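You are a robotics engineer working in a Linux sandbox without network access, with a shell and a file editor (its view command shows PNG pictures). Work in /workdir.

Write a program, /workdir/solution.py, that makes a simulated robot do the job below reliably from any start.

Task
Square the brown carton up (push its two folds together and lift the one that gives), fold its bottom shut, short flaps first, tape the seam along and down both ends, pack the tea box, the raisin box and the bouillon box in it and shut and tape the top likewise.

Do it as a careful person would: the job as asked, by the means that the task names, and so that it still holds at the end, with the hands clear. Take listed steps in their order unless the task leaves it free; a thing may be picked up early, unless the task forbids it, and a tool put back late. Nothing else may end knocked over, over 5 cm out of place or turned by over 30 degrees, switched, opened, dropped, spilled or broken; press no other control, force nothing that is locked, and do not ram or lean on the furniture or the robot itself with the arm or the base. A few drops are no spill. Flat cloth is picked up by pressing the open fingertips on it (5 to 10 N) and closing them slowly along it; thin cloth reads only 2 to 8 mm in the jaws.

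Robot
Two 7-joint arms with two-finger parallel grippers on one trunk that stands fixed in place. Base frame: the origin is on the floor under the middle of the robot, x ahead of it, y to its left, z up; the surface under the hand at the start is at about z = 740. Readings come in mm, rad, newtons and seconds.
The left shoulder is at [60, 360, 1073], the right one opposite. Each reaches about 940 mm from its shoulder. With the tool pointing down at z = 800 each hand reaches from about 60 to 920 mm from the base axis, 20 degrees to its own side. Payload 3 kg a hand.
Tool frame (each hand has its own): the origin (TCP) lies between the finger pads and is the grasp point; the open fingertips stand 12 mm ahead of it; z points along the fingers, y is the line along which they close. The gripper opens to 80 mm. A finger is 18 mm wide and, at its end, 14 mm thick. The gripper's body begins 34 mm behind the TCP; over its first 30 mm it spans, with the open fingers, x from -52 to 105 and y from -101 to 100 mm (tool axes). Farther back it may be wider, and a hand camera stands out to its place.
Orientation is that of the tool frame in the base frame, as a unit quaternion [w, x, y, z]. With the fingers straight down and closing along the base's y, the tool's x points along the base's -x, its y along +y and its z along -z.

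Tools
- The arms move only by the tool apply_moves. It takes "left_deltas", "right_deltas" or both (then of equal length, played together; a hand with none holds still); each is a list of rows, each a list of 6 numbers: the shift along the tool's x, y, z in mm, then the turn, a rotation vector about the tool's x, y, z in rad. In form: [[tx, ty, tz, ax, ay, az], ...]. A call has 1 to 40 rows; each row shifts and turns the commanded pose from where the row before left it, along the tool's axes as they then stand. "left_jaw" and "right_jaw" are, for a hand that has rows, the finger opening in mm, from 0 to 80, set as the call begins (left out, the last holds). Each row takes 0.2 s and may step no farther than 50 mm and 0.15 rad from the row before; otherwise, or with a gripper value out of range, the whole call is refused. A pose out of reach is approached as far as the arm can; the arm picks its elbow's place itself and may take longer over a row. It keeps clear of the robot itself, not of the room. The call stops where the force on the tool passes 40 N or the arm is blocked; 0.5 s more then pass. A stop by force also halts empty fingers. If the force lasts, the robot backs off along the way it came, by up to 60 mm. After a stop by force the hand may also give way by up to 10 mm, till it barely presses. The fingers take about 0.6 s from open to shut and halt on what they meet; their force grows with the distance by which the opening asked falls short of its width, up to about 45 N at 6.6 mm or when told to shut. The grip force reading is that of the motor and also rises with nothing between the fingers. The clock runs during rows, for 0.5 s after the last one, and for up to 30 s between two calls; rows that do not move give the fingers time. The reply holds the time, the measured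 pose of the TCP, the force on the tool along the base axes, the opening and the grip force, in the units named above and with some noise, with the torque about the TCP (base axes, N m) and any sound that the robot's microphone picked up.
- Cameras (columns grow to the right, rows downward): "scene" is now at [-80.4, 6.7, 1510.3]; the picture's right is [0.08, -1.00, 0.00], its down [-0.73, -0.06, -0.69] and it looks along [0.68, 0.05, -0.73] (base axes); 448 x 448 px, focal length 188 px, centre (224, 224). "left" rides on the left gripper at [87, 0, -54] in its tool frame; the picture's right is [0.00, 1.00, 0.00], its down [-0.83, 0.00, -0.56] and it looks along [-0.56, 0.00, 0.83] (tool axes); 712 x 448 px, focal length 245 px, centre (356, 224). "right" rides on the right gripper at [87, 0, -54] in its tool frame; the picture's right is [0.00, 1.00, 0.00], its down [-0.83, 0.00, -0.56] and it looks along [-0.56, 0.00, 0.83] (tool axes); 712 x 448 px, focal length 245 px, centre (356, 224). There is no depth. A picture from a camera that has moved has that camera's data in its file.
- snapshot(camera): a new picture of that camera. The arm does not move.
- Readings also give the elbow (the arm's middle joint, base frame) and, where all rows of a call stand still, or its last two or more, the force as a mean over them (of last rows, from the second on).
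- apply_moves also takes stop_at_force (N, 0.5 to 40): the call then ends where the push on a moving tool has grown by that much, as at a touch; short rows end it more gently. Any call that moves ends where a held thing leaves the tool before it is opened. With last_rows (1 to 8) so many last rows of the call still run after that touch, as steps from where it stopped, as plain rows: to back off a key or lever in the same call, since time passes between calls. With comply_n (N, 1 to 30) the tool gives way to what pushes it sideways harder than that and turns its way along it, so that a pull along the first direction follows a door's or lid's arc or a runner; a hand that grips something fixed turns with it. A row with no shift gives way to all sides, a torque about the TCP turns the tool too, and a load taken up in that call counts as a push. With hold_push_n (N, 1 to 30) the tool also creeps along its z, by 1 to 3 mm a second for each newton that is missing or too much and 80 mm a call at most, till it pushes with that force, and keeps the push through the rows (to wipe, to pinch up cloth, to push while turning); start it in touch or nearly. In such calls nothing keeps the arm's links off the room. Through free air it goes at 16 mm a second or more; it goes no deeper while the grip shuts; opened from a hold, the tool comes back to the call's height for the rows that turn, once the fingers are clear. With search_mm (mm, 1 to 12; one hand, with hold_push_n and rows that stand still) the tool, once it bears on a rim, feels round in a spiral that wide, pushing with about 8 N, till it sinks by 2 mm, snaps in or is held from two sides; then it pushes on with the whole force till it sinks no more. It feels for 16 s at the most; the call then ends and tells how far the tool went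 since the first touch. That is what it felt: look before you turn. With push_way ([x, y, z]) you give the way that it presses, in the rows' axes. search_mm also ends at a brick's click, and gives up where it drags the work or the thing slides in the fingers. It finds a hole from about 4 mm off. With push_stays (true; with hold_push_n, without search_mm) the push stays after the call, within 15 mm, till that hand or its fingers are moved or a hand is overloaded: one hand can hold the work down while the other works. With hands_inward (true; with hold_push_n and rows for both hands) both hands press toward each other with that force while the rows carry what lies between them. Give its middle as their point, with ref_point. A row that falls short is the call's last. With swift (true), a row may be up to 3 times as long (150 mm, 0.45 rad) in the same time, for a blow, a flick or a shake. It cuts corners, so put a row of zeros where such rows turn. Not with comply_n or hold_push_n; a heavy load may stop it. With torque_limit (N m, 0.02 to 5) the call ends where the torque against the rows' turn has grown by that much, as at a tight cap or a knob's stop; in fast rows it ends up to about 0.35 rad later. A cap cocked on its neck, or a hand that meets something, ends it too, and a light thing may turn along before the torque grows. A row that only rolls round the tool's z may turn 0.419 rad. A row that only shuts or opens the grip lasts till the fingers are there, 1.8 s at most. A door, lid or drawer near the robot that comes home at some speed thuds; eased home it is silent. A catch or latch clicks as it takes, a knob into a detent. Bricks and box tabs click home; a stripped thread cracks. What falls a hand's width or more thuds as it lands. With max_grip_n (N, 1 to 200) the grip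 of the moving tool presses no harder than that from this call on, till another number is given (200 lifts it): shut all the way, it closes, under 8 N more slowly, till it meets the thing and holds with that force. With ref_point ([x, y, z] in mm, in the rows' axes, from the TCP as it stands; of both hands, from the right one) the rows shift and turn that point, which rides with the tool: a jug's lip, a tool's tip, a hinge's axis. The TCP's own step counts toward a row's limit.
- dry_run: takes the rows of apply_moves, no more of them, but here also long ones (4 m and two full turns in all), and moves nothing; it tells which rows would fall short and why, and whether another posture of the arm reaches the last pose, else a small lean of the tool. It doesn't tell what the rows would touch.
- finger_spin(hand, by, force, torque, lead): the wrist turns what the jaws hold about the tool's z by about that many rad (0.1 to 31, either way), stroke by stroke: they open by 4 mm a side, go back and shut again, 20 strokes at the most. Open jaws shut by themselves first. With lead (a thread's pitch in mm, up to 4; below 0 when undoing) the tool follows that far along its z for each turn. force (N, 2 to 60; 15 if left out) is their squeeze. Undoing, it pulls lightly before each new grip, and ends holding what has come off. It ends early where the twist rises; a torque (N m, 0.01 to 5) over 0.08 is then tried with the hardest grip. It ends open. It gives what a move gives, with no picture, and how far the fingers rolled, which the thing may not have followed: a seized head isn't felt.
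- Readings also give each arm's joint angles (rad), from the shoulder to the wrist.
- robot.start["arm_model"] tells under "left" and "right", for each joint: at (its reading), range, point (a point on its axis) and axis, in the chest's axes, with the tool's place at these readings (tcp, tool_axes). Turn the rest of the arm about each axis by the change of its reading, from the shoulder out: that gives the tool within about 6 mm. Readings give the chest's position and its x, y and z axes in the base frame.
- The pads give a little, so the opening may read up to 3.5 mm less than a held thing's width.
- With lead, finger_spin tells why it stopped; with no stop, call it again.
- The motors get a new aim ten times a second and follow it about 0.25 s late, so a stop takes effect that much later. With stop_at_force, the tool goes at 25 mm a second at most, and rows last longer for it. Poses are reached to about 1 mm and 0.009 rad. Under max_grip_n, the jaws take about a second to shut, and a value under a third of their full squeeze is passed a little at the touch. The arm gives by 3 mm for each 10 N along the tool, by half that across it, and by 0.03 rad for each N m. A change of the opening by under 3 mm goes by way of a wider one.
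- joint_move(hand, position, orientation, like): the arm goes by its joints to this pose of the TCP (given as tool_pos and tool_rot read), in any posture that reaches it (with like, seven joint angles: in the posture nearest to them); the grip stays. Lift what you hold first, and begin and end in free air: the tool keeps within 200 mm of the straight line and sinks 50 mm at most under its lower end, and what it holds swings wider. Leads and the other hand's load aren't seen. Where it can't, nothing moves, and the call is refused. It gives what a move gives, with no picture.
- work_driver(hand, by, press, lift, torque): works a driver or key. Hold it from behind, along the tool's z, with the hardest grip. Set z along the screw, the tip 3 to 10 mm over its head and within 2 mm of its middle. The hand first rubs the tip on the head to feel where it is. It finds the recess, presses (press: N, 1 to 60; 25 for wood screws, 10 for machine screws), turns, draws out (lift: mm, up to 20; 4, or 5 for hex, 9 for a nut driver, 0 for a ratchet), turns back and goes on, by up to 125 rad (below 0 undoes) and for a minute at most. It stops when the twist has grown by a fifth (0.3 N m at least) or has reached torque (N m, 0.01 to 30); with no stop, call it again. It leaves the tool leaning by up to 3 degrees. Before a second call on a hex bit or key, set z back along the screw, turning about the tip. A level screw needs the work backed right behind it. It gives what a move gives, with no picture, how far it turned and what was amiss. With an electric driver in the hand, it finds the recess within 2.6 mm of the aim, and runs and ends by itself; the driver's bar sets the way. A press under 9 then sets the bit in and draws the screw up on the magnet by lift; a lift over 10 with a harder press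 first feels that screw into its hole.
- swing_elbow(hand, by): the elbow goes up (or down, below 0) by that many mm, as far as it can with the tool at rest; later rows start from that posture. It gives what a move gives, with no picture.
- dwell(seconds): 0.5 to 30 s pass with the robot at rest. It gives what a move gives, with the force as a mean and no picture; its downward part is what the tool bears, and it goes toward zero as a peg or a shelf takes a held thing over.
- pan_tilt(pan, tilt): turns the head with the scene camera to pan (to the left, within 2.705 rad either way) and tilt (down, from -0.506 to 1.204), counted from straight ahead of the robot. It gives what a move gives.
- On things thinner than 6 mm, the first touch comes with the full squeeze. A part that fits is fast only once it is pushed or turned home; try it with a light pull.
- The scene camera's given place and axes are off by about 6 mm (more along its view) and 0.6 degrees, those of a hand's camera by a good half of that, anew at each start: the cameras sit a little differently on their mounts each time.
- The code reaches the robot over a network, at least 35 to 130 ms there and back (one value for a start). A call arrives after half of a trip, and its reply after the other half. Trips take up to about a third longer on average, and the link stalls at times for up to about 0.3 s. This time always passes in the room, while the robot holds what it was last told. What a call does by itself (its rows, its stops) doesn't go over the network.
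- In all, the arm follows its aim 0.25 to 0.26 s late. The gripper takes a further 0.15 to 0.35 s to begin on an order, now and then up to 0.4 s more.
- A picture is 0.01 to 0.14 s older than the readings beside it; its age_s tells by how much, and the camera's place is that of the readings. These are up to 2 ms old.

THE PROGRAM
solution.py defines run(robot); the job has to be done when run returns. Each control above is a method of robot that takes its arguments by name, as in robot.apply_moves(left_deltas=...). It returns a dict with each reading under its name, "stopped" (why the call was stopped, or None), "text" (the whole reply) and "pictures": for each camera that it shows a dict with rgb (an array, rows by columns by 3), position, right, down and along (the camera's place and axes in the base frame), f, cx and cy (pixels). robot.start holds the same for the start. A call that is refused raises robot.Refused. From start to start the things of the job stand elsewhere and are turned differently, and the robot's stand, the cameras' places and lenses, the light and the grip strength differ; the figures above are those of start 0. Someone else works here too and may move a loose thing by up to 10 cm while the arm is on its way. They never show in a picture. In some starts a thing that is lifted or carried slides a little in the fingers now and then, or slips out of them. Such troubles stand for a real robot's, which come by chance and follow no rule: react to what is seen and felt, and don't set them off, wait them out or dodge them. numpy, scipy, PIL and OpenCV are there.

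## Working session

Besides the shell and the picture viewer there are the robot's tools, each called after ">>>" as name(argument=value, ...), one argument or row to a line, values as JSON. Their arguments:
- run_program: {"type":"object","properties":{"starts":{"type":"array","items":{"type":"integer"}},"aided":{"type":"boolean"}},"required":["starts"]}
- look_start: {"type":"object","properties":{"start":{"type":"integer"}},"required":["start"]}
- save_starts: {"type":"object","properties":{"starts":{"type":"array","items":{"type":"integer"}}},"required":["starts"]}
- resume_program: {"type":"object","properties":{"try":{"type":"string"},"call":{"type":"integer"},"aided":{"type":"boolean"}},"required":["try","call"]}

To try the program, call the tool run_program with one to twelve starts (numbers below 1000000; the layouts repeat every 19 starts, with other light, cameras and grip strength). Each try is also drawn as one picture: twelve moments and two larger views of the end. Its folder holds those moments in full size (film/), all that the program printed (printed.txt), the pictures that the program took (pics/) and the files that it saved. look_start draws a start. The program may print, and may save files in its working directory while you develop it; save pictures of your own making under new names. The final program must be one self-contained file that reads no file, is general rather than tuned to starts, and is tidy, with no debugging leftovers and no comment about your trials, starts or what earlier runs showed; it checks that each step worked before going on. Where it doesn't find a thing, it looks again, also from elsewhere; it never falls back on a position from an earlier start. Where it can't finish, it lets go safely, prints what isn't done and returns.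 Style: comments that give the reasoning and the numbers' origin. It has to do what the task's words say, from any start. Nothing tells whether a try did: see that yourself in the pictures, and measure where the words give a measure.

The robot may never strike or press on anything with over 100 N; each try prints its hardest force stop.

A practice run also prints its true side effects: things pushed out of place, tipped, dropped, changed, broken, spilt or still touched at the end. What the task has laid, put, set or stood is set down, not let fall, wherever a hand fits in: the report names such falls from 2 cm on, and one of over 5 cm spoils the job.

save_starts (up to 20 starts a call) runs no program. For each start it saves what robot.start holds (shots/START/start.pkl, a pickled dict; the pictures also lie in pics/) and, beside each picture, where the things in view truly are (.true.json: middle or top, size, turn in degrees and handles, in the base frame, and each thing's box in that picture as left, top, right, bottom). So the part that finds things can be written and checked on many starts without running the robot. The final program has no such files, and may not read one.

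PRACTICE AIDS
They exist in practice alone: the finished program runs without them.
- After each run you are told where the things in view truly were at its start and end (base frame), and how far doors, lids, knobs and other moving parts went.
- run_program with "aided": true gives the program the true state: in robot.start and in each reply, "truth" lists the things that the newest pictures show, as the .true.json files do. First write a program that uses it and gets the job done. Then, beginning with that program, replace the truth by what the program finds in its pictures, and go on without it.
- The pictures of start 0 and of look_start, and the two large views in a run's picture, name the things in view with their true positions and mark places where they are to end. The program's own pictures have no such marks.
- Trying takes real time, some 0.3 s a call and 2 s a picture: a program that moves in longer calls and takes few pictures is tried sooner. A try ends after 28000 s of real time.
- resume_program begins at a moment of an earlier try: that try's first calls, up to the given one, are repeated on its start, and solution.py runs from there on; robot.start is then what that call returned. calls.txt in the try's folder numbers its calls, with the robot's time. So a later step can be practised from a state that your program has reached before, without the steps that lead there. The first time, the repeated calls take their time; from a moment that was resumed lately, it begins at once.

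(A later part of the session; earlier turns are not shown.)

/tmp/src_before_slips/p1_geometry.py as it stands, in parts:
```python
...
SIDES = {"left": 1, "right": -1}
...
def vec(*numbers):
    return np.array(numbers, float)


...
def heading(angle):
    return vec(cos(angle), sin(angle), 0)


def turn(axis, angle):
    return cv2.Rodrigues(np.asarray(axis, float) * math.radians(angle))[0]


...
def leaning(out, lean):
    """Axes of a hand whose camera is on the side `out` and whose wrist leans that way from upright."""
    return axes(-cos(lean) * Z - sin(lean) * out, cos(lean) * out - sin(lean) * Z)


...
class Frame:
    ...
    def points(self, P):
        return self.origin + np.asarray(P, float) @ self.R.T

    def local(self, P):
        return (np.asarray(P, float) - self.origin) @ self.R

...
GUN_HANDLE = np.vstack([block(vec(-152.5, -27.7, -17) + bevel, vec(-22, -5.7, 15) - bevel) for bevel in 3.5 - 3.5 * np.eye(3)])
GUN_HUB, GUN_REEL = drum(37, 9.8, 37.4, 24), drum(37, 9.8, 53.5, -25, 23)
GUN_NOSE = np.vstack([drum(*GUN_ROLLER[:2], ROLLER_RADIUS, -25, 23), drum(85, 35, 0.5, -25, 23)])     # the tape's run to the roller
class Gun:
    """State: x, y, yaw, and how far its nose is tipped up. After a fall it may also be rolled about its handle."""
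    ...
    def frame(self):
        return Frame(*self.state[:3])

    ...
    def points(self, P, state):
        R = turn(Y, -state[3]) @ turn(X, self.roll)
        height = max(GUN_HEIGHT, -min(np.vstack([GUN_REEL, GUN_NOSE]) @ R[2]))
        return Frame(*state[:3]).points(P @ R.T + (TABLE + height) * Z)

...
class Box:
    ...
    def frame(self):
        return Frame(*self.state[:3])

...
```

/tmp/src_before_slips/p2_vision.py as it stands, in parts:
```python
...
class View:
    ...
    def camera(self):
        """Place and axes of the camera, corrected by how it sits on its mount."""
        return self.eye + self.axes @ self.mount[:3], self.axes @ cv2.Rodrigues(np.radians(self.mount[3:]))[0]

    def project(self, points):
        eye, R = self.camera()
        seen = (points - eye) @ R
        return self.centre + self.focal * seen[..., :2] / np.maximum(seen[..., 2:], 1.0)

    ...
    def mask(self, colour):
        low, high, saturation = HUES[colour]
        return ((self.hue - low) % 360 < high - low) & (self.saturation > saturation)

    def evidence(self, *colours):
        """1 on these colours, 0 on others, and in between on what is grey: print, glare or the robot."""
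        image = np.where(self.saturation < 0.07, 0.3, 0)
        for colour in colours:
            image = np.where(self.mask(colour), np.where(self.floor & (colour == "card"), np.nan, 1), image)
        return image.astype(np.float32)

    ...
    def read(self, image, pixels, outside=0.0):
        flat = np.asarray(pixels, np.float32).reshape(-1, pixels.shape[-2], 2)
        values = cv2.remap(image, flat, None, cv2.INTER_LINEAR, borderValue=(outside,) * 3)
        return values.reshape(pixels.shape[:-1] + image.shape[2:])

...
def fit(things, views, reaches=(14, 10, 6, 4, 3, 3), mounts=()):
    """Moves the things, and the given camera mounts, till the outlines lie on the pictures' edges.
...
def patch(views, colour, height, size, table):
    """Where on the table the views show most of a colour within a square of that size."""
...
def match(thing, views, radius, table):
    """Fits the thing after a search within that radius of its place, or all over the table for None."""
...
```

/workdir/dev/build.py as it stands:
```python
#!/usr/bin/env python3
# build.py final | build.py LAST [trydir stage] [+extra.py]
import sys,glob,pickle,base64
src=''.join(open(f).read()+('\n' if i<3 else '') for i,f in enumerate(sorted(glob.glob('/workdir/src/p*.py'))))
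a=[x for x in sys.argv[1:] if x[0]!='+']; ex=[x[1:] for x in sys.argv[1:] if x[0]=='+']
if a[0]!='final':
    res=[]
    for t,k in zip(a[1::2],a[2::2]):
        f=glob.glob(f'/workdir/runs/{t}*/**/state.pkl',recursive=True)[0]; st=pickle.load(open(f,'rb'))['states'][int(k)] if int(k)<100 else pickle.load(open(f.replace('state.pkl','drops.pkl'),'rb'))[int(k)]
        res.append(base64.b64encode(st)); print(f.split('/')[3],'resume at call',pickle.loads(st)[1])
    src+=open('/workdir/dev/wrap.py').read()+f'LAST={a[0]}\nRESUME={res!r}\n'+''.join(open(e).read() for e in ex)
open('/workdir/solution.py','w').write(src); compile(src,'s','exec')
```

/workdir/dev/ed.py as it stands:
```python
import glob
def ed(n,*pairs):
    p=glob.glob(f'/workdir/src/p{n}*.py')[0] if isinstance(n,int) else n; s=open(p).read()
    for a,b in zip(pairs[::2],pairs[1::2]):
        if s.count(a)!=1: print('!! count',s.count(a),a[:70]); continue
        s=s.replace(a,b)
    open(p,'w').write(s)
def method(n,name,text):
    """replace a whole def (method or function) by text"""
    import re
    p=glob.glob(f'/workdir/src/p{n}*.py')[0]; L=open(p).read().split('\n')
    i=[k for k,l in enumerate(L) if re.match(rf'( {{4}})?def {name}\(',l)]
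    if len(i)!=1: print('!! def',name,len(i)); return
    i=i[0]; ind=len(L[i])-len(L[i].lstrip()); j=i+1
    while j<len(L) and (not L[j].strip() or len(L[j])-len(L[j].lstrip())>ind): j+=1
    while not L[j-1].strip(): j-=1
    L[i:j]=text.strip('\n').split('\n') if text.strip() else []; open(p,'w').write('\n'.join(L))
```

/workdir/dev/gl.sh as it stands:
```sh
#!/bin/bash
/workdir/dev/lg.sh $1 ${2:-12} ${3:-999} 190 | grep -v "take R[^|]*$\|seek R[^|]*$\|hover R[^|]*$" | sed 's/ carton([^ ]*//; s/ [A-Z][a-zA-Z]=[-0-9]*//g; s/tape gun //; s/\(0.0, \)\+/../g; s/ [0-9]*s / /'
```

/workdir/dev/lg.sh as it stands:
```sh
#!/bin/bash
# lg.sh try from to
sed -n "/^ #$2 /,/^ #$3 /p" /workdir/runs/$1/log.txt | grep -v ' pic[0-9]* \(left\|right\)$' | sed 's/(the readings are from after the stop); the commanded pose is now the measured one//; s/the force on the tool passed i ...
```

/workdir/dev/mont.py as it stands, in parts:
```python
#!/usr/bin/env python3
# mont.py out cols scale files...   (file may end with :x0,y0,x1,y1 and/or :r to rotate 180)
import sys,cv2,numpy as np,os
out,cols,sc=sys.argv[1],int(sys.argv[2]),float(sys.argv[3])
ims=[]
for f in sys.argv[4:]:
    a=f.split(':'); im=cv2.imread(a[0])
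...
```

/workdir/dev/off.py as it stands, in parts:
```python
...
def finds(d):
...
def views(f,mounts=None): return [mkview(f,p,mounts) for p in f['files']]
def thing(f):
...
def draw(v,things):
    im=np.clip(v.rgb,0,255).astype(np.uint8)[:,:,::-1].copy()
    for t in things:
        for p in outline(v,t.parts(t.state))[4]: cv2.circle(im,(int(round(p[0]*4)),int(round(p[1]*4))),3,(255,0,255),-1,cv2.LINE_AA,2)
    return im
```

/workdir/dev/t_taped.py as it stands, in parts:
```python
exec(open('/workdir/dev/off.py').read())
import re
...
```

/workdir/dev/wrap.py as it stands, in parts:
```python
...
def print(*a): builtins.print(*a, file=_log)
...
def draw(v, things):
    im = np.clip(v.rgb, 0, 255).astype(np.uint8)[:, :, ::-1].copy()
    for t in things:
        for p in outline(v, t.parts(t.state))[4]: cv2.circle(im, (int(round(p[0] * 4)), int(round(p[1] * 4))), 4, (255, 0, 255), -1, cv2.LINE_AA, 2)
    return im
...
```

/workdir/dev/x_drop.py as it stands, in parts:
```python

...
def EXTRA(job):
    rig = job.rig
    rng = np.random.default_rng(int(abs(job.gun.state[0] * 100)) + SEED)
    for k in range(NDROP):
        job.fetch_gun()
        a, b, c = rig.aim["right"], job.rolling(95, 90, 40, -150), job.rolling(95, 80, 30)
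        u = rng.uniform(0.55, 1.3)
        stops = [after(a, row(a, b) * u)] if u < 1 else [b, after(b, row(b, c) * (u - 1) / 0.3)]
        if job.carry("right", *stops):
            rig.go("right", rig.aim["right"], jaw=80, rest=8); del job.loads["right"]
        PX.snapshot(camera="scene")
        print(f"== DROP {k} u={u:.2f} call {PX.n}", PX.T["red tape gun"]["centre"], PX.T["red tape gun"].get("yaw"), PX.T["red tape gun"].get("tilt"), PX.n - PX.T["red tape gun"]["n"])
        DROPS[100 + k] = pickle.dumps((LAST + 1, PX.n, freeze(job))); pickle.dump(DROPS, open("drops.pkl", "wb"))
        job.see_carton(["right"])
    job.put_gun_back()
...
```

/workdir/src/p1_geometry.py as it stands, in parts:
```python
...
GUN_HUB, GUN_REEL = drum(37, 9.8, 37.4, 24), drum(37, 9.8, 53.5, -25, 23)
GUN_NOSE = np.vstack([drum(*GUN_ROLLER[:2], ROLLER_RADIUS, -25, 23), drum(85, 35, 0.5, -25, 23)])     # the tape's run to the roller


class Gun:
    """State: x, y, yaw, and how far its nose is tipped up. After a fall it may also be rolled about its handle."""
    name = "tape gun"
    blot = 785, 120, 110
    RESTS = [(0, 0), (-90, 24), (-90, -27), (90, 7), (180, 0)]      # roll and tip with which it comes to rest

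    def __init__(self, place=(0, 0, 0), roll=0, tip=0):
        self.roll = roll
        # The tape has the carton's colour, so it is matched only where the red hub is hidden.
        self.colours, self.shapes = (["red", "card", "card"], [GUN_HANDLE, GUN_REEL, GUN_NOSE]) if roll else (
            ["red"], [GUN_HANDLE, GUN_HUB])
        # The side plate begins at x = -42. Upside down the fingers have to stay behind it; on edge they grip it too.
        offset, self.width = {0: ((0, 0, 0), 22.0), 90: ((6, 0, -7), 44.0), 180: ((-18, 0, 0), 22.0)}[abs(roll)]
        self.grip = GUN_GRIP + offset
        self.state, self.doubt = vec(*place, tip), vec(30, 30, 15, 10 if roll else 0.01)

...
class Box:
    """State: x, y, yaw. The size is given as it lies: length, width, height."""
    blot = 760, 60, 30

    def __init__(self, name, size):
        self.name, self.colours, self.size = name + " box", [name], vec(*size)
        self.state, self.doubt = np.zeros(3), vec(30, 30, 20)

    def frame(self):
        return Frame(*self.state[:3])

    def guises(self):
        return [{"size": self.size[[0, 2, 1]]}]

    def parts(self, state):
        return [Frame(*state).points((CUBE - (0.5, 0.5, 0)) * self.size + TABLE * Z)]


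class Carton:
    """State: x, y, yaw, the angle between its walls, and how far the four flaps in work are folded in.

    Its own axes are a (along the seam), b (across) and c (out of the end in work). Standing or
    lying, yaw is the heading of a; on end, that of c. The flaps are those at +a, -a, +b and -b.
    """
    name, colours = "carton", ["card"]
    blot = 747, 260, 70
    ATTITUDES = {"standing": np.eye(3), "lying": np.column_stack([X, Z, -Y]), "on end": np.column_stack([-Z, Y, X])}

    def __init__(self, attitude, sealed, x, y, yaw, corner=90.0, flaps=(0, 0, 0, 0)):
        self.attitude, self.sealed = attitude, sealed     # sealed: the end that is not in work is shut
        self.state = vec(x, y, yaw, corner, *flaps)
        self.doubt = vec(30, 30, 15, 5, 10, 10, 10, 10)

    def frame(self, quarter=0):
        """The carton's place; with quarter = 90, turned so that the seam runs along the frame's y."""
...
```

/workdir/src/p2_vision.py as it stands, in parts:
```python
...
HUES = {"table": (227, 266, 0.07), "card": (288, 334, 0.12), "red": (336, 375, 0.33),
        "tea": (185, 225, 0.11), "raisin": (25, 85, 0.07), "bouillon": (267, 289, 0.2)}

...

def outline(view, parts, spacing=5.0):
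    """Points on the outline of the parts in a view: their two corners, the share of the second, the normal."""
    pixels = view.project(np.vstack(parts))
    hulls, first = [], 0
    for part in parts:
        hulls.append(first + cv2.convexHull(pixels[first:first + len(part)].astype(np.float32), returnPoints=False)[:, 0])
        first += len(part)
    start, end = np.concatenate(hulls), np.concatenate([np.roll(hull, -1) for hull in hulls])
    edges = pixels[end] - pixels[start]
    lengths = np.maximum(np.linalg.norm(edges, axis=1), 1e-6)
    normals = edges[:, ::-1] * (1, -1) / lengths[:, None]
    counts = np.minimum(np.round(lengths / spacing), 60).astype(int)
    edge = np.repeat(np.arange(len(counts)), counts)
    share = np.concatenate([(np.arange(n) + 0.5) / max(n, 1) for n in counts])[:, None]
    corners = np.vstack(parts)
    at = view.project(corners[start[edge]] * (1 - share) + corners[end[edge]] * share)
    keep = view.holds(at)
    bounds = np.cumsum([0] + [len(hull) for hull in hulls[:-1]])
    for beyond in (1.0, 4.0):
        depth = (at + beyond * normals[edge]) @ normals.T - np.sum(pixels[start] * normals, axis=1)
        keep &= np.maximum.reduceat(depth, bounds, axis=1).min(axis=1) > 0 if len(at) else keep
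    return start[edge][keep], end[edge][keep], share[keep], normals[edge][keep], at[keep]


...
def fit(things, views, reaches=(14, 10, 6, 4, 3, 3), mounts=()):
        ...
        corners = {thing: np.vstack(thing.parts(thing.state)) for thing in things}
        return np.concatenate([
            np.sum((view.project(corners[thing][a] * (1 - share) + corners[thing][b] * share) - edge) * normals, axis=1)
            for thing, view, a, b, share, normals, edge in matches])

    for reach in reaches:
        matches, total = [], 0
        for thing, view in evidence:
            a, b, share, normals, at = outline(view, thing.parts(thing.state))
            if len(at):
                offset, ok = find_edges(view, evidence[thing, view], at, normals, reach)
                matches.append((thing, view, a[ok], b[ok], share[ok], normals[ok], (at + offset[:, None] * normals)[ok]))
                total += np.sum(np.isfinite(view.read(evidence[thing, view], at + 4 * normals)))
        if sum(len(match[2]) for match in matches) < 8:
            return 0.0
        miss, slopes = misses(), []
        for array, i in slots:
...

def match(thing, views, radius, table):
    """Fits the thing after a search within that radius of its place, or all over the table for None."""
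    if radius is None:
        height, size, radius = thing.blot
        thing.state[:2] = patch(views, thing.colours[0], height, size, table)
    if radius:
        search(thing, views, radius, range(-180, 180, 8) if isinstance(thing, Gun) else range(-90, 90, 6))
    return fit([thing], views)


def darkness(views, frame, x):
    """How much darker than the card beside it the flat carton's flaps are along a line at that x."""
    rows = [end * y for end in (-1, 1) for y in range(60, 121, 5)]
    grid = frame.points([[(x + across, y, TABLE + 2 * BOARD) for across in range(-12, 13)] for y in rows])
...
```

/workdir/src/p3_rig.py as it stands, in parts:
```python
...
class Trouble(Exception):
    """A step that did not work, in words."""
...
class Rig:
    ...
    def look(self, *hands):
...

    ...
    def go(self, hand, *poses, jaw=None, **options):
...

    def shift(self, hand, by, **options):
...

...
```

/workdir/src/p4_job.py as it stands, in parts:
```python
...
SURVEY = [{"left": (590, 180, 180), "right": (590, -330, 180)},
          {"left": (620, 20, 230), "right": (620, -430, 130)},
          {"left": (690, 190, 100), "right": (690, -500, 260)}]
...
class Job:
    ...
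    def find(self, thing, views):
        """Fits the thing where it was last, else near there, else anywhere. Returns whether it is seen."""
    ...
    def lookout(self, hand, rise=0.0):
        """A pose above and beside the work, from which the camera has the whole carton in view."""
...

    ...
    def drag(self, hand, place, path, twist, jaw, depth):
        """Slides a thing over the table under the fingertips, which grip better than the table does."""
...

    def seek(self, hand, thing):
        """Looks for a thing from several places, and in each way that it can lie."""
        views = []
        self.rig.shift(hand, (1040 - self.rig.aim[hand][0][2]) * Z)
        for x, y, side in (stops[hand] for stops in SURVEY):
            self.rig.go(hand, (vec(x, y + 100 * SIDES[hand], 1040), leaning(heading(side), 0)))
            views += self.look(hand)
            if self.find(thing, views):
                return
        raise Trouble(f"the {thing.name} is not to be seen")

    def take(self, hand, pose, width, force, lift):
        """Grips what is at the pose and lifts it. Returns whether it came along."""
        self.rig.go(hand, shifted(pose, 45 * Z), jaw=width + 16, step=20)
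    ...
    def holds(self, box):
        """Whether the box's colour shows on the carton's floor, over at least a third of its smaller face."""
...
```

```bash
cd /workdir; for d in $(ls runs | tail -2); do echo "## $d"; grep -E '^== |STOP|NO q|slipped|drag.*TOUCH|>>|Trace|Error' runs/$d/log.txt | sed 's/ | .*//' | cut -c1-200; done
```

```text
## 071_start77
== DROP 0 u=1.11 call 129 [680.0, -118.0, 1045.0] 147.0 90 0
 #130 262s see_carton L(629,-28,934)F(-4,4,4)w80 R(679,-135,1179)F(2,-2,6)w64 STOP stopped in row 5 (right hand): the force on the tool passed its limit at 44 N (the readings are from after the stop);
== FAIL in 8: Trouble('stopped in row 5 (right hand): the force on the tool passed its limit at 44 N (the readings are from after the stop); the commanded pose is now the measured one')
## 072_start84
== DROP 0 u=0.67 call 271 [767.0, -256.0, 767.0] -105.0 176 0
  FIND#275 tape gun NO q[0.0, 0.0, 0.09, 0.0, 0.0, 0.0, 0.0, 0.0, 0.07, 0.0, 0.0, 0.0, 0.0, 0.0, 0.11, 0.0, 0.0, 0.0, 0.0, 0.0, 0.0, 0.0, 0.0, 0.0] (738,-698,-14,0) err(-29.3 -442.4 -88.9)
  FIND#278 tape gun NO q[0.0, 0.0, 0.0, 0.0, 0.0, 0.0, 0.0, 0.0, 0.0, 0.0, 0.0, 0.0, 0.0, 0.0, 0.0, 0.0, 0.0, 0.0, 0.31, 0.27, 0.1, 0.18, 0.32, 0.11] (738,-698,-14,0) err(-29.3 -442.4 -88.9)
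  FIND#280 tape gun NO q[0.0, 0.0, 0.0, 0.0, 0.0, 0.0, 0.0, 0.0, 0.0, 0.0, 0.0, 0.0, 0.0, 0.0, 0.0, 0.0, 0.0, 0.0, 0.31, 0.27, 0.08, 0.13, 0.06, 0.08] (738,-698,-14,0) err(-29.3 -442.4 -88.9)
  FIND#282 tape gun NO q[0.0, 0.0, 0.0, 0.0, 0.0, 0.0, 0.0, 0.0, 0.0, 0.0, 0.0, 0.0, 0.0, 0.0, 0.0, 0.0, 0.0, 0.0, 0.16, 0.16, 0.12, 0.11, 0.09, 0.09] (738,-698,-14,0) err(-29.3 -442.4 -88.9)
== FAIL in 19: Trouble('the tape gun is not to be seen')
```

```bash
cd /workdir && dev/gl.sh 072_start84 268 274; dev/gl.sh 071_start77 126 132; ls runs/072_start84/pics | grep png; python3 dev/mont.py m 2 0.7 runs/072_start84/f27[35]*.jpg $(ls runs/072_start84/pics/*right.png | tail -4) $(ls runs/071_start77/pics/*scene.png | tail -2)
```

```text
 #268 take L(599,-29,859)F(-3,2,18)w80 R(693,-704,949)F(1,0,-4)w22 | gun(737,-697,948)y-14 
 #269 EXTRA L(599,-29,859)F(-3,1,17)w80 R(663,-353,1045)F(-1,0,-3)w22 | gun(705,-353,1032)y-16t61 
 #270 EXTRA L(599,-29,859)F(-2,1,18)w80 R(663,-353,1045)w80 heard=thud | tea(645,-30,763)y91 raisin(586,-31,762)y92 gun(767,-256,767)y-105t176 
 #271 EXTRA pic2 scene
== DROP 0 u=0.67 call 271 [767.0, -256.0, 767.0] -105.0 176 0
 #272 see_carton L(600,-29,859)F(-3,2,18)w80 R(580,-170,1035)w0
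  FIND#273 carton ok q[0.92] (643,-30,1,93,90,90,88,92)
 #274 hover L(600,-29,859)F(-2,2,18)w80 R(695,-705,929)w80
 #126 take L(630,-29,933)F(-2,1,17)w80 R(833,-655,948)F(-1,-1,-6)w22 | gun(874,-641,946)y-4t1 
 #127 EXTRA L(630,-29,933)F(-3,1,17)w80 R(698,-124,1168)F(0,0,-3)w22 | gun(735,-124,1146)y-2t90 
 #128 EXTRA L(630,-29,933)F(-3,1,18)w80 R(697,-125,1168)w80 | gun(680,-118,1045)y147t90 
 #129 EXTRA pic2 scene
== DROP 0 u=1.11 call 129 [68..-118.0, 1045.0] 147.0 90 0
 #130 see_carton L(629,-28,934)F(-4,4,4)w80 R(679,-135,1179)F(2,-2,6)w64 STOP stopped in row 5 (right hand):  at 44 N  | gun(680,-103,1056)y121t106 
== FAIL in 8: Trouble('stopped in row 5 (right hand):  at 44 N ')
 #131 run pic3 scene | gun(680,-104,1056)y121t106 
 #132 run pic4 left | gun(705,-116,1025)y142t96 
305_right.png
307_right.png
315_scene.png
317_right.png
319_right.png
322_right.png
324_right.png
326_right.png
327_scene.png
328_left.png
329_right.png
```

View /workdir/pics/m.png

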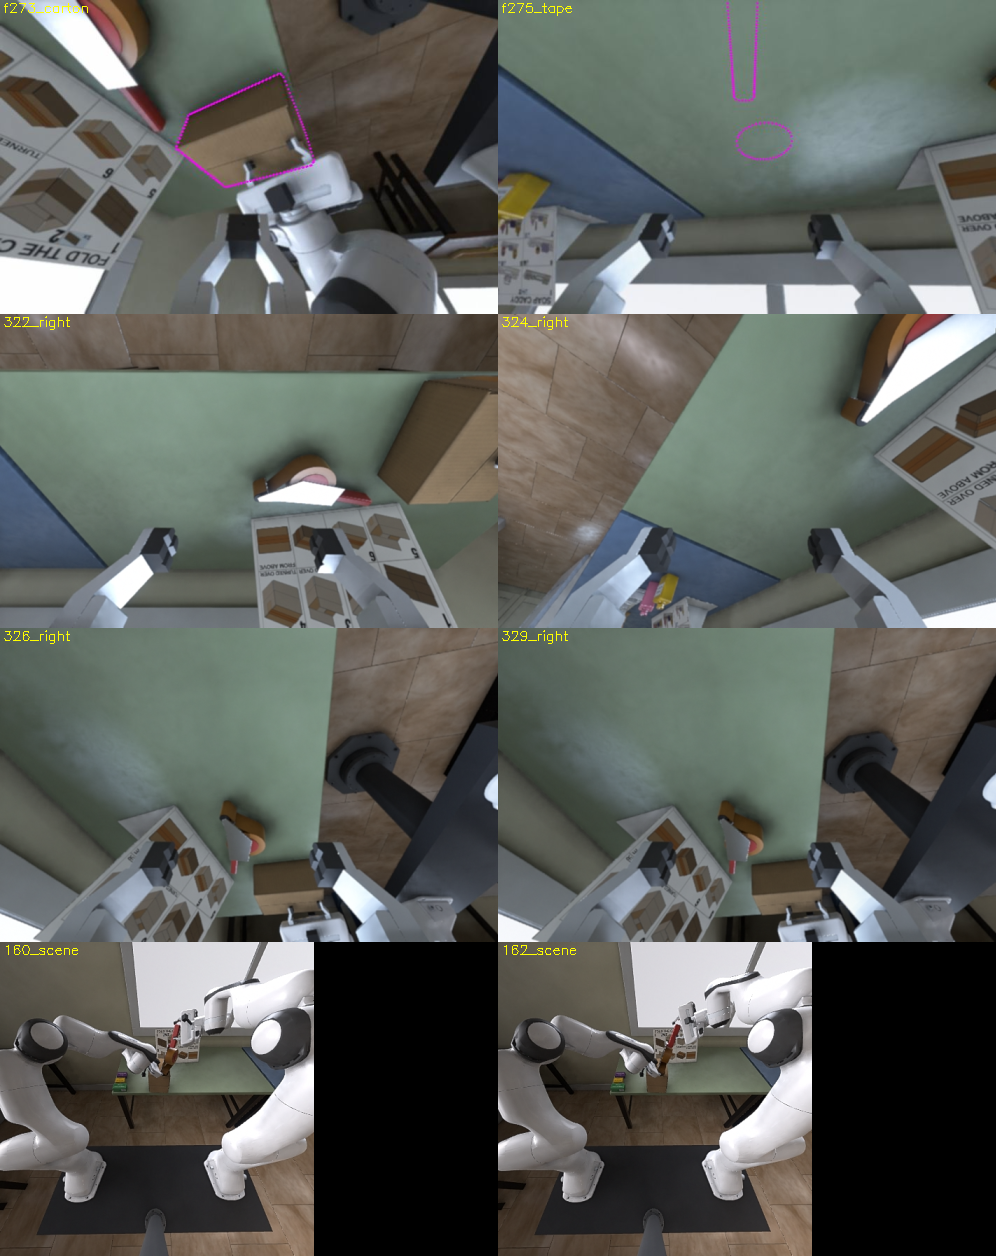

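```bash
cd /workdir && cat > /tmp/t2.py <<'EOF'
exec(open('/workdir/dev/off.py').read())
F=[f for f in finds('072_start84') if f['cls']=='Gun']
f=F[1]; vs=views(f); t=object.__new__(Table); t.__dict__.update(f['table'])
print(patch(vs,'red',785,120,t), patch(views(F[3]),'red',785,120,t))
g=Gun((767,-256,-105),180,4); print(fit([g],vs),g.state)
g2=Gun((767,-256,-105),180,4); print(fit([g2],views(F[3])),g2.state)
h=Gun((790,-200,0),180,0); print(match(h,vs,110,t),h.state)
v=vs[0]; a=draw(v,[g]); m=np.dstack([v.mask('table')*80,v.mask('card')*160,v.mask('red')*255]).astype(np.uint8)
cv2.imwrite('/workdir/pics/m.png',cv2.resize(np.vstack([a[170:330,330:680],m[170:330,330:680]]),None,fx=2.5,fy=2.5))
EOF
python3 /tmp/t2.py
```

```text
(np.float64(530.0), np.float64(-974.0)) (np.float64(790.0), np.float64(-169.0))
0.0 [ 767. -256. -105.    4.]
0.4067796610169492 [ 764.69 -255.26 -105.7     3.61]
0.723404255319149 [ 925.28 -307.88  -14.71  -14.08]
```

View /workdir/pics/m.png

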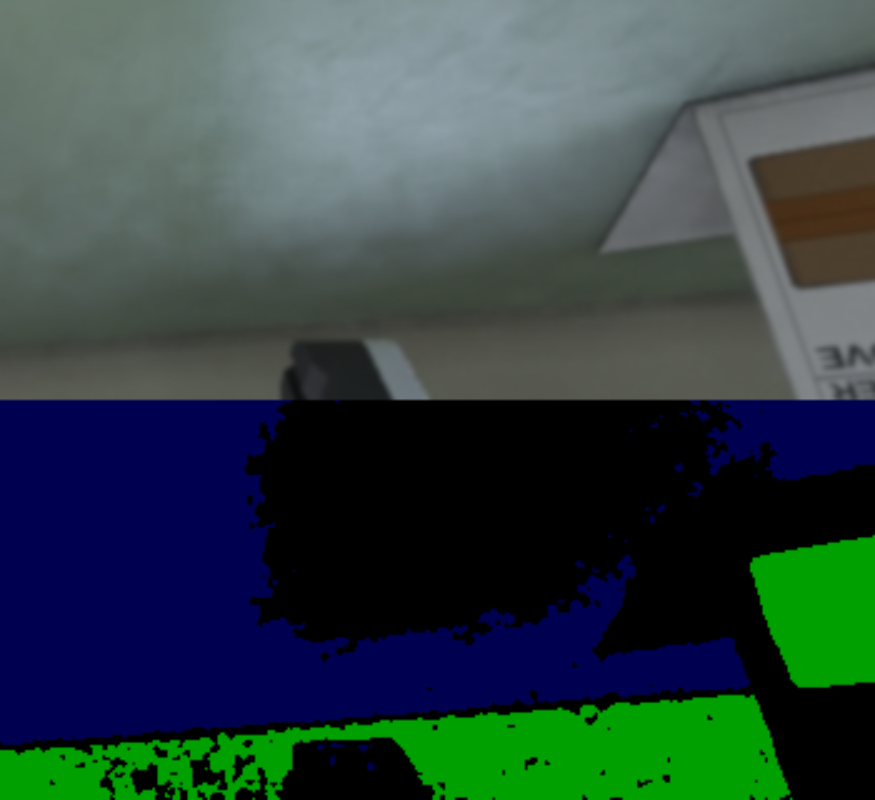

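```bash
cd /workdir && sed -i 's/f=F\[1\]/f=F[2]/; s/F\[3\]/F[4]/g' /tmp/t2.py && python3 /tmp/t2.py
```

```text
(np.float64(790.0), np.float64(-169.0)) (np.float64(795.0), np.float64(-174.0))
0.5714285714285714 [ 764.21 -256.25 -105.63    3.51]
0.4410480349344978 [ 765.31 -255.86 -105.55    3.58]
0.11864406779661017 [744.22 -91.33 137.51   0.24]
```

View /workdir/pics/m.png

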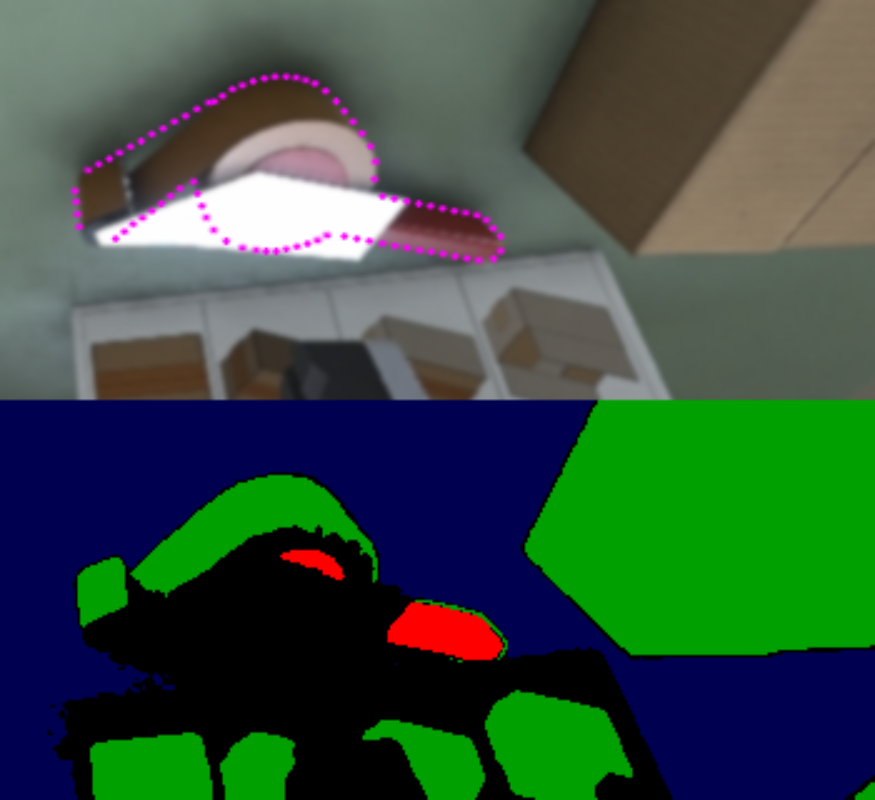

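```bash
cd /workdir && cat > /tmp/t3.py <<'EOF'
exec(open('/workdir/dev/off.py').read())
F=[f for f in finds('072_start84') if f['cls']=='Gun']
v=views(F[2])[0]; g=Gun((765,-256,-105.5),180,3.6)
O=g.points(np.zeros(3),g.state); R=np.array([g.points(e,g.state)-O for e in np.eye(3)]).T
eye,C=v.camera()
for p in ((88,233),(258,173),(404,203),(360,260),(100,243)):
    px=vec(*p)/2.5+(330,170); d=R.T@C@vec(*((px-v.centre)/v.focal),1); e=R.T@(eye-O); print(e+d*(-28-e[2])/d[2])
EOF
python3 /tmp/t3.py; grep -l "gun ok.*)\(180\|-\?90\) " runs/*/log.txt
```

```text
[149.36 -48.97 -28.  ]
[ 63.86  20.16 -28.  ]
[-40.25  18.68 -28.  ]
[-40.58 -34.21 -28.  ]
[139.2  -55.85 -28.  ]
runs/053_start50/log.txt
runs/054_start50/log.txt
runs/056_start50/log.txt
runs/056_start6/log.txt
runs/057_start61/log.txt
runs/070_start59/log.txt
runs/070_start75/log.txt
```

```bash
cd /workdir && cat > /tmp/e3.py <<'EOF'
import sys; sys.path.insert(0,'/workdir/dev')
from ed import ed, method
ed(1,'''     # the tape's run to the roller
''','''     # the tape's run to the roller
GUN_PLATE = vec((149, -49, -28), (64, 20, -28), (-42, 20, -28), (-42, -34, -28), (139, -56, -28))
''','''        self.colours, self.shapes = (["red", "card", "card"], [GUN_HANDLE, GUN_REEL, GUN_NOSE]) if roll else (
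            ["red"], [GUN_HANDLE, GUN_HUB])
        # The side plate begins at x = -42. Upside down the fingers have to stay behind it; on edge they grip it too.
''','''        self.colours = ["red", "card", "card", "steel"] if roll else ["red"]
        self.shapes = [GUN_HANDLE, GUN_REEL, GUN_NOSE, GUN_PLATE] if roll else [GUN_HANDLE, GUN_HUB]
        # Upside down the fingers have to stay behind the side plate; on edge they grip it too.
''')
ed(2,'''"bouillon": (267, 289, 0.2)}''','''"bouillon": (267, 289, 0.2), "steel": (0, 0, 0)}''',
'''def outline(view, parts, spacing=5.0):
    """Points on the outline of the parts in a view: their two corners, the share of the second, the normal."""
''','''def outline(view, thing, spacing=5.0):
    """Points on a thing's outline in a view: their two corners, the share of the second, the normal, the pixel."""
    parts = thing.parts(thing.state)
''','''    edge = np.repeat(np.arange(len(counts)), counts)
''','''    # Steel has no colour of its own, so it only hides what is behind it.
    counts *= np.repeat(np.resize(thing.colours, len(parts)) != "steel", [len(hull) for hull in hulls])
    edge = np.repeat(np.arange(len(counts)), counts)
''','outline(view, thing.parts(thing.state))','outline(view, thing)')
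method(2,'search','''
def search(thing, views, radius):
    """Places and headings, around the thing's present ones, at which most of it has its colours: the best first."""
    chance = np.random.default_rng(0)
    parts = thing.parts(thing.state)
    body = thing.frame().local([chance.dirichlet(np.full(len(part), 1.2 / len(part)), 180 // len(parts)) @ part for part in parts])
    paints = np.resize(thing.colours, len(parts))
    layers = [(view, np.vstack(body[paints == colour]), cv2.GaussianBlur(np.nan_to_num(view.evidence(colour), nan=0.5), (0, 0), 3))
              for view in views for colour in np.unique(paints)]
    steps = np.linspace(-radius, radius, 21)
    shifts = np.array([(x, y, 0) for x in steps for y in steps]) + thing.frame().origin
    found = []
    for yaws in thing.state[2] + np.array(thing.sectors):
        scores = np.array([sum(view.read(image, view.project(shifts[:, None] + points @ turn(Z, yaw).T), 0.3).mean(axis=1)
                               for view, points, image in layers) for yaw in yaws])
        k, i = np.unravel_index(np.argmax(scores), scores.shape)
        found.append((-scores[k, i], shifts[i, 0], shifts[i, 1], yaws[k]))
    return [place for _, *place in sorted(found)]
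''')
method(2,'match','''
def match(thing, views, radius, table):
    """Fits the thing after a search within that radius of its place, or all over the table for None."""
    if radius is None:
        height, size, radius = thing.blot
        thing.state[:2] = patch(views, thing.colours[0], height, size, table)
    fits, rest = [], thing.state[3:]
    for place in search(thing, views, radius) if radius else [thing.state[:3]]:
        thing.state = vec(*place, *rest)
        fits.append((fit([thing], views), thing.state))
    quality, thing.state = max(fits, key=lambda one: one[0])
    return quality
''')
ed(1,'''    blot = 785, 120, 110
''','''    blot, sectors = (785, 120, 110), [range(low, low + 60, 6) for low in range(-180, 180, 60)]
''','    blot = 760, 60, 30\n','    blot, sectors = (760, 60, 30), [range(-90, 90, 6)]\n','    blot = 747, 260, 70\n','    blot, sectors = (747, 260, 70), [range(-90, 90, 6)]\n')
for f in ('wrap','off'): ed(f'/workdir/dev/{f}.py', *(('outline(v, t.parts(t.state))','outline(v, t)') if f=='wrap' else ('outline(v,t.parts(t.state))','outline(v,t)')))
EOF
python3 /tmp/e3.py; cat > dev/gunfind.py <<'EOF'
exec(open('/workdir/dev/off.py').read())
from multiprocessing import Pool
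def one(f):
    vs=views(f); job=object.__new__(Job); job.table=object.__new__(Table); job.table.__dict__.update(f['table'])
    b=pickle.loads(f['before']); g=Gun(b['state'][:3],b.get('roll',0),(list(b['state'])+[0])[3])
    global fit
    Q=[]; old=fit
    def fit(*a,**k):
        q=old(*a,**k); Q.append((round(q,2),a[0][0].roll)); return q
    t0=time.time(); ok=job.find(g,vs); fit=old
    e=f['truth']['red tape gun']
    return f"{f['dir'][14:]} #{f['n']} n{len(vs)} {ok} {np.round(g.state)} {g.roll} {sorted(Q)[::-1][:3]} {time.time()-t0:.0f}s true {e['centre']} {e['yaw']} {e.get('tilt')} age{f['n']-e['n']}"
L=[]
for a in sys.argv[1:]:
    d,*r=a.split(':'); L+=[f for f in finds(d) if f['cls']=='Gun' and (not r or int(r[0])<=f['n']<=int(r[1]))]
with Pool(4) as p: print('\n'.join(p.map(one,L,1)))
EOF
nproc; OMP_NUM_THREADS=1 python3 dev/gunfind.py 072_start84:275:290 070_start59:262:266 070_start75:285:292 057_start61:154:185
```

```text
2
072_start84 #275 n1 False [ 738. -698.  -14.    0.] 0 [(0.11, -90), (0.09, -90), (0.09, -90)] 12s true [767.0, -256.0, 767.0] -105.0 176 age0
072_start84 #278 n1 False [ 738. -698.  -14.    0.] 0 [(0.47, -90), (0.39, 180), (0.3, 90)] 12s true [767.0, -256.0, 767.0] -105.0 176 age0
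072_start84 #280 n2 False [ 738. -698.  -14.    0.] 0 [(0.33, -90), (0.32, 90), (0.26, 180)] 23s true [767.0, -256.0, 767.0] -105.0 176 age0
072_start84 #282 n3 False [ 738. -698.  -14.    0.] 0 [(0.37, -90), (0.32, 180), (0.28, -90)] 36s true [767.0, -256.0, 767.0] -105.0 176 age0
070_start59 #263 n1 True [825. -98.  48.   3.] 180 [(0.78, 180), (0.63, -90), (0.61, 180)] 13s true [769.0, -517.0, 948.0] 24.0 0 age4
070_start59 #265 n1 True [825. -92.  47.   4.] 180 [(0.87, 180)] 0s true [769.0, -517.0, 948.0] 24.0 0 age6
070_start75 #287 n1 True [ 845. -147.   19.   -0.] 180 [(0.81, 180), (0.81, 180), (0.74, 180)] 13s true [843.0, -638.0, 948.0] 31.0 1 age4
070_start75 #289 n1 True [ 843. -138.   10.    3.] 180 [(0.87, 180)] 0s true [843.0, -638.0, 948.0] 31.0 1 age6
070_start75 #291 n1 True [ 842. -137.   10.    4.] 180 [(0.9, 180)] 0s true [843.0, -638.0, 948.0] 31.0 1 age8
057_start61 #156 n1 True [ 625. -740.  187.    9.] 90 [(0.9, 90), (0.88, 180), (0.75, -90)] 9s true [784.0, -717.0, 767.0] 16.0 176 age0
057_start61 #158 n1 True [ 780. -718.   16.    4.] 180 [(0.89, 180)] 0s true [784.0, -717.0, 767.0] 16.0 176 age0
057_start61 #168 n1 False [ 747. -480.    0.    3.] 180 [(0.62, -90), (0.53, 0), (0.46, -90)] 13s true [661.0, -593.0, 789.0] 55.0 90 age0
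057_start61 #171 n1 True [ 659. -593.   56.   21.] -90 [(0.89, -90), (0.89, -90), (0.53, -90)] 9s true [661.0, -593.0, 789.0] 55.0 90 age0
057_start61 #173 n1 True [ 659. -593.   55.   26.] -90 [(0.78, -90)] 0s true [661.0, -593.0, 789.0] 55.0 90 age0
057_start61 #180 n1 True [ 790. -680.   27.    0.] 0 [(0.87, 0), (0.84, 0), (0.47, 0)] 6s true [792.0, -681.0, 769.0] 29.0 0 age0
057_start61 #182 n1 True [ 792. -681.   29.    0.] 0 [(0.99, 0)] 0s true [792.0, -681.0, 769.0] 29.0 0 age0
```

```bash
cd /workdir && cat > /tmp/t2.py <<'EOF'
exec(open('/workdir/dev/off.py').read())
F=[f for f in finds('072_start84') if f['cls']=='Gun']
f=F[2]; vs=views(f); v=vs[0]; ims=[]
for p in search(Gun((790,-169,-14),180,0),vs,110)+[(767,-256,-105)]:
    g=Gun(p,180,0); q=fit([g],vs); print(np.round(p),round(q,2),np.round(g.state)); 
    if -140<p[2]<-70: ims.append(draw(v,[Gun(p,180,0)])[120:380,300:712])
f=[f for f in finds('057_start61') if f['n']==156][0]; v=views(f)[0]; g=Gun((625,-740,187),90,9); print(len(outline(v,g)[0]), len(outline(v,Gun((784,-717,16),180,4))[0]))
cv2.imwrite('/workdir/pics/m.png',np.vstack([np.hstack(ims)[:,:824],cv2.resize(draw(v,[g]),(824,518))]))
EOF
python3 /tmp/t2.py
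```

```text
[900. -81.  46.] 0.2 [893. -94.  45.  -4.]
[ 900. -257.  -38.] 0.14 [ 898. -260.  -36.    1.]
[702. -70. 142.] 0.16 [692. -74. 149.  -5.]
[900. -92.  40.] 0.39 [ 897. -100.   37.   -8.]
[ 691.  -81. -194.] 0.16 [ 698.  -81. -194.    2.]
[ 757. -213. -116.] 0.21 [ 757. -216. -115.    0.]
[ 767 -256 -105] 0.77 [ 764. -256. -106.    4.]
79 146
```

View /workdir/pics/m.png

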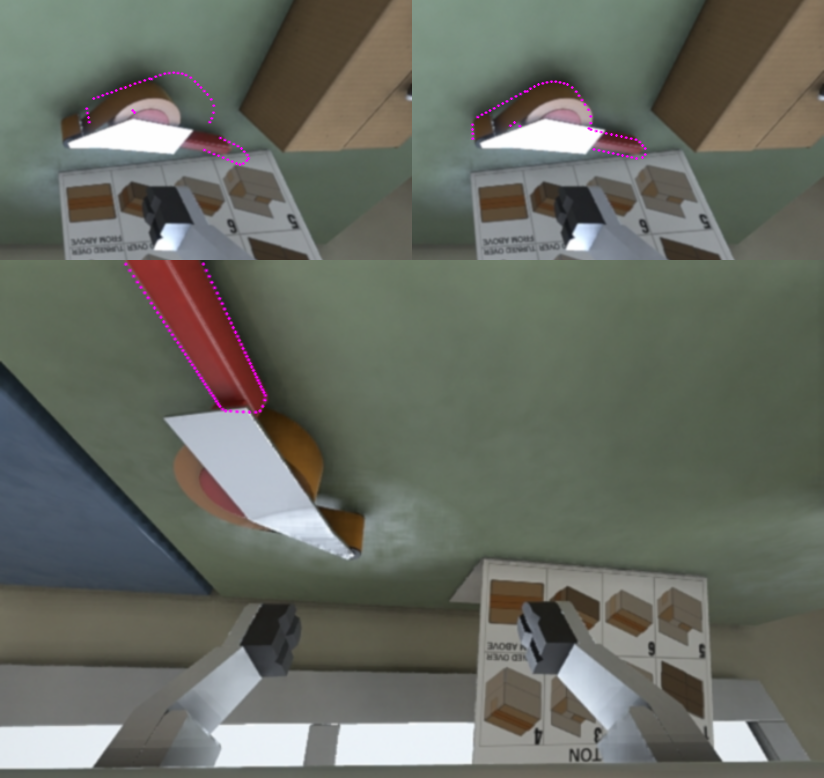

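```bash
cd /workdir && cat > /tmp/e4.py <<'EOF'
import sys; sys.path.insert(0,'/workdir/dev')
from ed import ed, method
ed(2,'''    paints = np.resize(thing.colours, len(parts))
    layers = [(view, np.vstack(body[paints == colour]), cv2.GaussianBlur(np.nan_to_num(view.evidence(colour), nan=0.5), (0, 0), 3))
              for view in views for colour in np.unique(paints)]
''','''    main = np.resize(thing.colours, len(parts)) == thing.colours[0]
    # Parts of other colours than the first may shine or hide each other, but they never look like the table.
    layers = [(view, np.vstack(body[which]), cv2.GaussianBlur(np.nan_to_num(image, nan=0.5), (0, 0), 3)) for view in views
              for which, image in ((main, view.evidence(thing.colours[0])), (~main, 1 - view.evidence("table"))) if which.any()]
''','''        fits.append((fit([thing], views), thing.state))
''','''        quality = fit([thing], views)
        # A small piece at a picture's border would fit in many ways.
        shown = max(view.holds(view.project(np.vstack(thing.parts(thing.state)))).mean() for view in views)
        fits.append((quality * min(1, shown / 0.6), thing.state))
''')
EOF
python3 /tmp/e4.py; sed -i 's/Pool(4)/Pool(2)/' dev/gunfind.py; OMP_NUM_THREADS=1 python3 dev/gunfind.py 072_start84:275:290 070_start59:262:264 070_start75:285:288 057_start61:154:181 | cut -c5-150
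```

```text
start84 #275 n1 False [ 738. -698.  -14.    0.] 0 [(0.1, -90), (0.1, -90), (0.09, -90)] 5s true [767.0, -256.0, 767.0] -105.0 176 age0
start84 #278 n1 False [ 738. -698.  -14.    0.] 0 [(0.43, -90), (0.42, -90), (0.37, 180)] 5s true [767.0, -256.0, 767.0] -105.0 176 age0
start84 #280 n2 True [ 765. -255. -106.    4.] 180 [(0.68, 180), (0.32, 90), (0.26, -90)] 11s true [767.0, -256.0, 767.0] -105.0 176 age0
start84 #282 n3 True [ 765. -256. -106.    4.] 180 [(0.68, 180), (0.29, 180), (0.27, 90)] 16s true [767.0, -256.0, 767.0] -105.0 176 age0
start59 #263 n1 True [825. -98.  48.   3.] 180 [(0.78, 180), (0.55, 0), (0.54, 0)] 6s true [769.0, -517.0, 948.0] 24.0 0 age4
start75 #287 n1 True [ 845. -147.   19.   -0.] 180 [(0.81, 180), (0.77, -90), (0.74, 180)] 6s true [843.0, -638.0, 948.0] 31.0 1 age4
start61 #156 n1 True [ 780. -715.   15.    2.] 180 [(0.88, 180), (0.5, 0), (0.5, 0)] 4s true [784.0, -717.0, 767.0] 16.0 176 age0
start61 #158 n1 True [ 780. -718.   16.    4.] 180 [(0.89, 180)] 0s true [784.0, -717.0, 767.0] 16.0 176 age0
start61 #168 n1 False [ 747. -480.    0.    3.] 180 [(0.53, 0), (0.46, -90), (0.43, -90)] 7s true [661.0, -593.0, 789.0] 55.0 90 age0
start61 #171 n1 True [ 659. -593.   56.   21.] -90 [(0.89, -90), (0.89, -90), (0.89, -90)] 5s true [661.0, -593.0, 789.0] 55.0 90 age0
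start61 #173 n1 True [ 659. -593.   55.   26.] -90 [(0.78, -90)] 0s true [661.0, -593.0, 789.0] 55.0 90 age0
start61 #180 n1 True [ 790. -680.   27.    0.] 0 [(0.87, 0), (0.84, 0), (0.49, 90)] 5s true [792.0, -681.0, 769.0] 29.0 0 age0
```

```bash
cd /workdir && cat > /tmp/e5.py <<'EOF'
import sys; sys.path.insert(0,'/workdir/dev')
from ed import ed, method
method(4,'seek','''
    def seek(self, hand, thing):
        """Looks for a thing from several places, and in each way that it can lie."""
        views, stops = [], [stops[hand] for stops in SURVEY]
        poses = [(vec(x, y + 100 * SIDES[hand], 1040), leaning(heading(side), 0)) for x, y, side in stops]
        self.rig.shift(hand, (1040 - self.rig.aim[hand][0][2]) * Z)
        for pose in poses + [self.lookout(hand, 50)]:
            self.rig.go(hand, pose)
            views = views[-1:] + self.look(hand)
            if self.find(thing, views):
                return
        raise Trouble(f"the {thing.name} is not to be seen")
''')
ed('/workdir/dev/x_drop.py','rng.uniform(0.55, 1.3)','rng.uniform(0.5, 1.0)')
EOF
python3 /tmp/e5.py; python3 dev/build.py 7 072_start84 100 070_start83 8 070_start85 19 070_start94 19 070_start77 8 +dev/x_drop.py
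cat > dev/dr.sh <<'EOF'
#!/bin/bash
cd /workdir; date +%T; for d in $(ls runs | tail -${1:-1}); do echo "## $d"; grep -E '^== |STOP|NO q|slipped|drag.*TOUCH|>>|Trace|Error|Trying|gun ok.*\)(180|-?90)' runs/$d/log.txt | sed 's/ | .*//; s/ q\[.*\]//; s/ err(.*//; s/ L([^ ]*//; s/(the readings.*//' | cut -c1-170; done
EOF
chmod +x dev/dr.sh
```

```text
072_start84 resume at call 271
070_start83 resume at call 116
070_start85 resume at call 279
070_start94 resume at call 258
070_start77 resume at call 120
```

>>> resume_program(
  try="072_start84",
  call=271,
  aided=true,
)

```text
start 84: the program ran to its end; ended at 736 s after 53 calls; force stops 0; side effects: carton back top is still touched; carton front top is still touched; picture: runs/073_start84/film.png
truly, at the start (base frame, mm): brown carton middle [645.0, -267.0, 742.0], turned -66.0 degrees; tea box middle [647.0, 82.0, 760.0], turned 167.0 degrees; brown carton inside top [605.0, -285.0, 818.0], turned -66.0 degrees; raisin box middle [622.0, -84.0, 755.0], turned -161.0 degrees; bouillon box middle [772.0, 46.0, 756.0], turned 171.0 degrees; brown carton back bottom flap middle [624.0, -440.0, 751.0], turned to 0.0 degrees (shut 90.0, open 0.0); brown carton front bottom flap middle [564.0, -303.0, 742.0], turned to 0.0 degrees (shut 90.0, open 0.0); brown carton left bottom flap middle [556.0, -273.0, 748.0], turned to 0.0 degrees (shut 90.0, open 0.0); brown carton back wall middle [705.0, -404.0, 751.0], turned to 178.0 degrees (shut 90.0, open 0.0); brown carton left wall middle [633.0, -239.0, 748.0], turned to 2.0 degrees (shut 90.0, open 0.0); brown carton back top flap middle [787.0, -369.0, 751.0], turned to 0.0 degrees (shut 90.0, open 0.0); brown carton left top flap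 middle [711.0, -205.0, 748.0], turned to 0.0 degrees (shut 90.0, open 0.0); brown carton front top flap middle [727.0, -231.0, 742.0], turned to 0.0 degrees (shut 90.0, open 0.0)
truly, at the end (base frame, mm): brown carton middle [640.0, 46.0, 792.0], turned 1.0 degrees; brown carton left top flap middle [576.0, -30.0, 839.0], turned to 89.6 degrees (shut 90.0, open 0.0); brown carton front top flap middle [641.0, 8.0, 846.0], turned to 86.3 degrees (shut 90.0, open 0.0); brown carton back top flap middle [649.0, -69.0, 845.0], turned to 86.3 degrees (shut 90.0, open 0.0); brown carton left wall middle [538.0, -32.0, 792.0], turned to 87.4 degrees (shut 90.0, open 0.0); brown carton back wall middle [649.0, -107.0, 792.0], turned to 92.6 degrees (shut 90.0, open 0.0); red tape gun middle [663.0, -597.0, 789.0], turned 57.0 degrees; leaflet middle [977.0, -199.0, 873.0], turned -81.0 degrees
truly, parts that move: brown carton back bottom flap turns from 90 (shut) to 0 (open) degrees: 0 at the start, 0 to 0 on the way, 0 at the end; brown carton front bottom flap turns from 90 (shut) to 0 (open) degrees: 0 at the start, 0 to 0 on the way, 0 at the end; brown carton left bottom flap turns from 90 (shut) to 0 (open) degrees: 0 at the start, 0 to 0 on the way, 0 at the end; brown carton back wall turns from 90 (shut) to 0 (open) degrees: 178 at the start, 92.5 to 178 on the way, 92.6 at the end; brown carton left wall turns from 90 (shut) to 0 (open) degrees: 2 at the start, 2 to 87.5 on the way, 87.4 at the end; brown carton back top flap turns from 90 (shut) to 0 (open) degrees: 0 at the start, 0 to 90.3 on the way, 86.3 at the end; brown carton left top flap turns from 90 (shut) to 0 (open) degrees: 0 at the start, 0 to 90 on the way, 89.6 at the end; brown carton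 front top flap turns from 90 (shut) to 0 (open) degrees: 0 at the start, 0 to 90.3 on the way, 86.3 at the end
FAIL 8 Trouble('the tape gun does not stay in its place')
```

```bash
cd /workdir && dev/dr.sh
```

```text
23:47:23
## 073_start84
  FIND#273 tape gun NO (738,-698,-14,0)
  FIND#276 tape gun NO (738,-698,-14,0)
  FIND#278 tape gun ok (765,-256,-106,3)180
  FIND#280 tape gun ok (686,-81,-314,17)180
  FIND#282 tape gun NO (686,-81,-314,17)180
  FIND#285 tape gun NO (686,-81,-314,17)180
  FIND#287 tape gun ok (765,-255,-466,4)180
  FIND#289 tape gun ok (767,-255,-465,4)180
 #291 645s drag R(758,-288,812)F(0,-2,4)w24 TOUCH
  FIND#295 tape gun ok (772,-373,-466,4)180
 #297 664s drag R(758,-413,810)w24 TOUCH
  FIND#301 tape gun ok (723,-375,-388,1)180
  FIND#303 tape gun ok (721,-374,-388,3)180
  FIND#313 tape gun ok (661,-595,58,21)-90
  FIND#315 tape gun ok (589,-597,3,-2)180
  FIND#317 tape gun ok (661,-596,58,22)-90
  FIND#319 tape gun ok (588,-599,4,0)180
  FIND#321 tape gun ok (661,-596,58,22)-90
== FAIL in 8: Trouble('the tape gun does not stay in its place')
```

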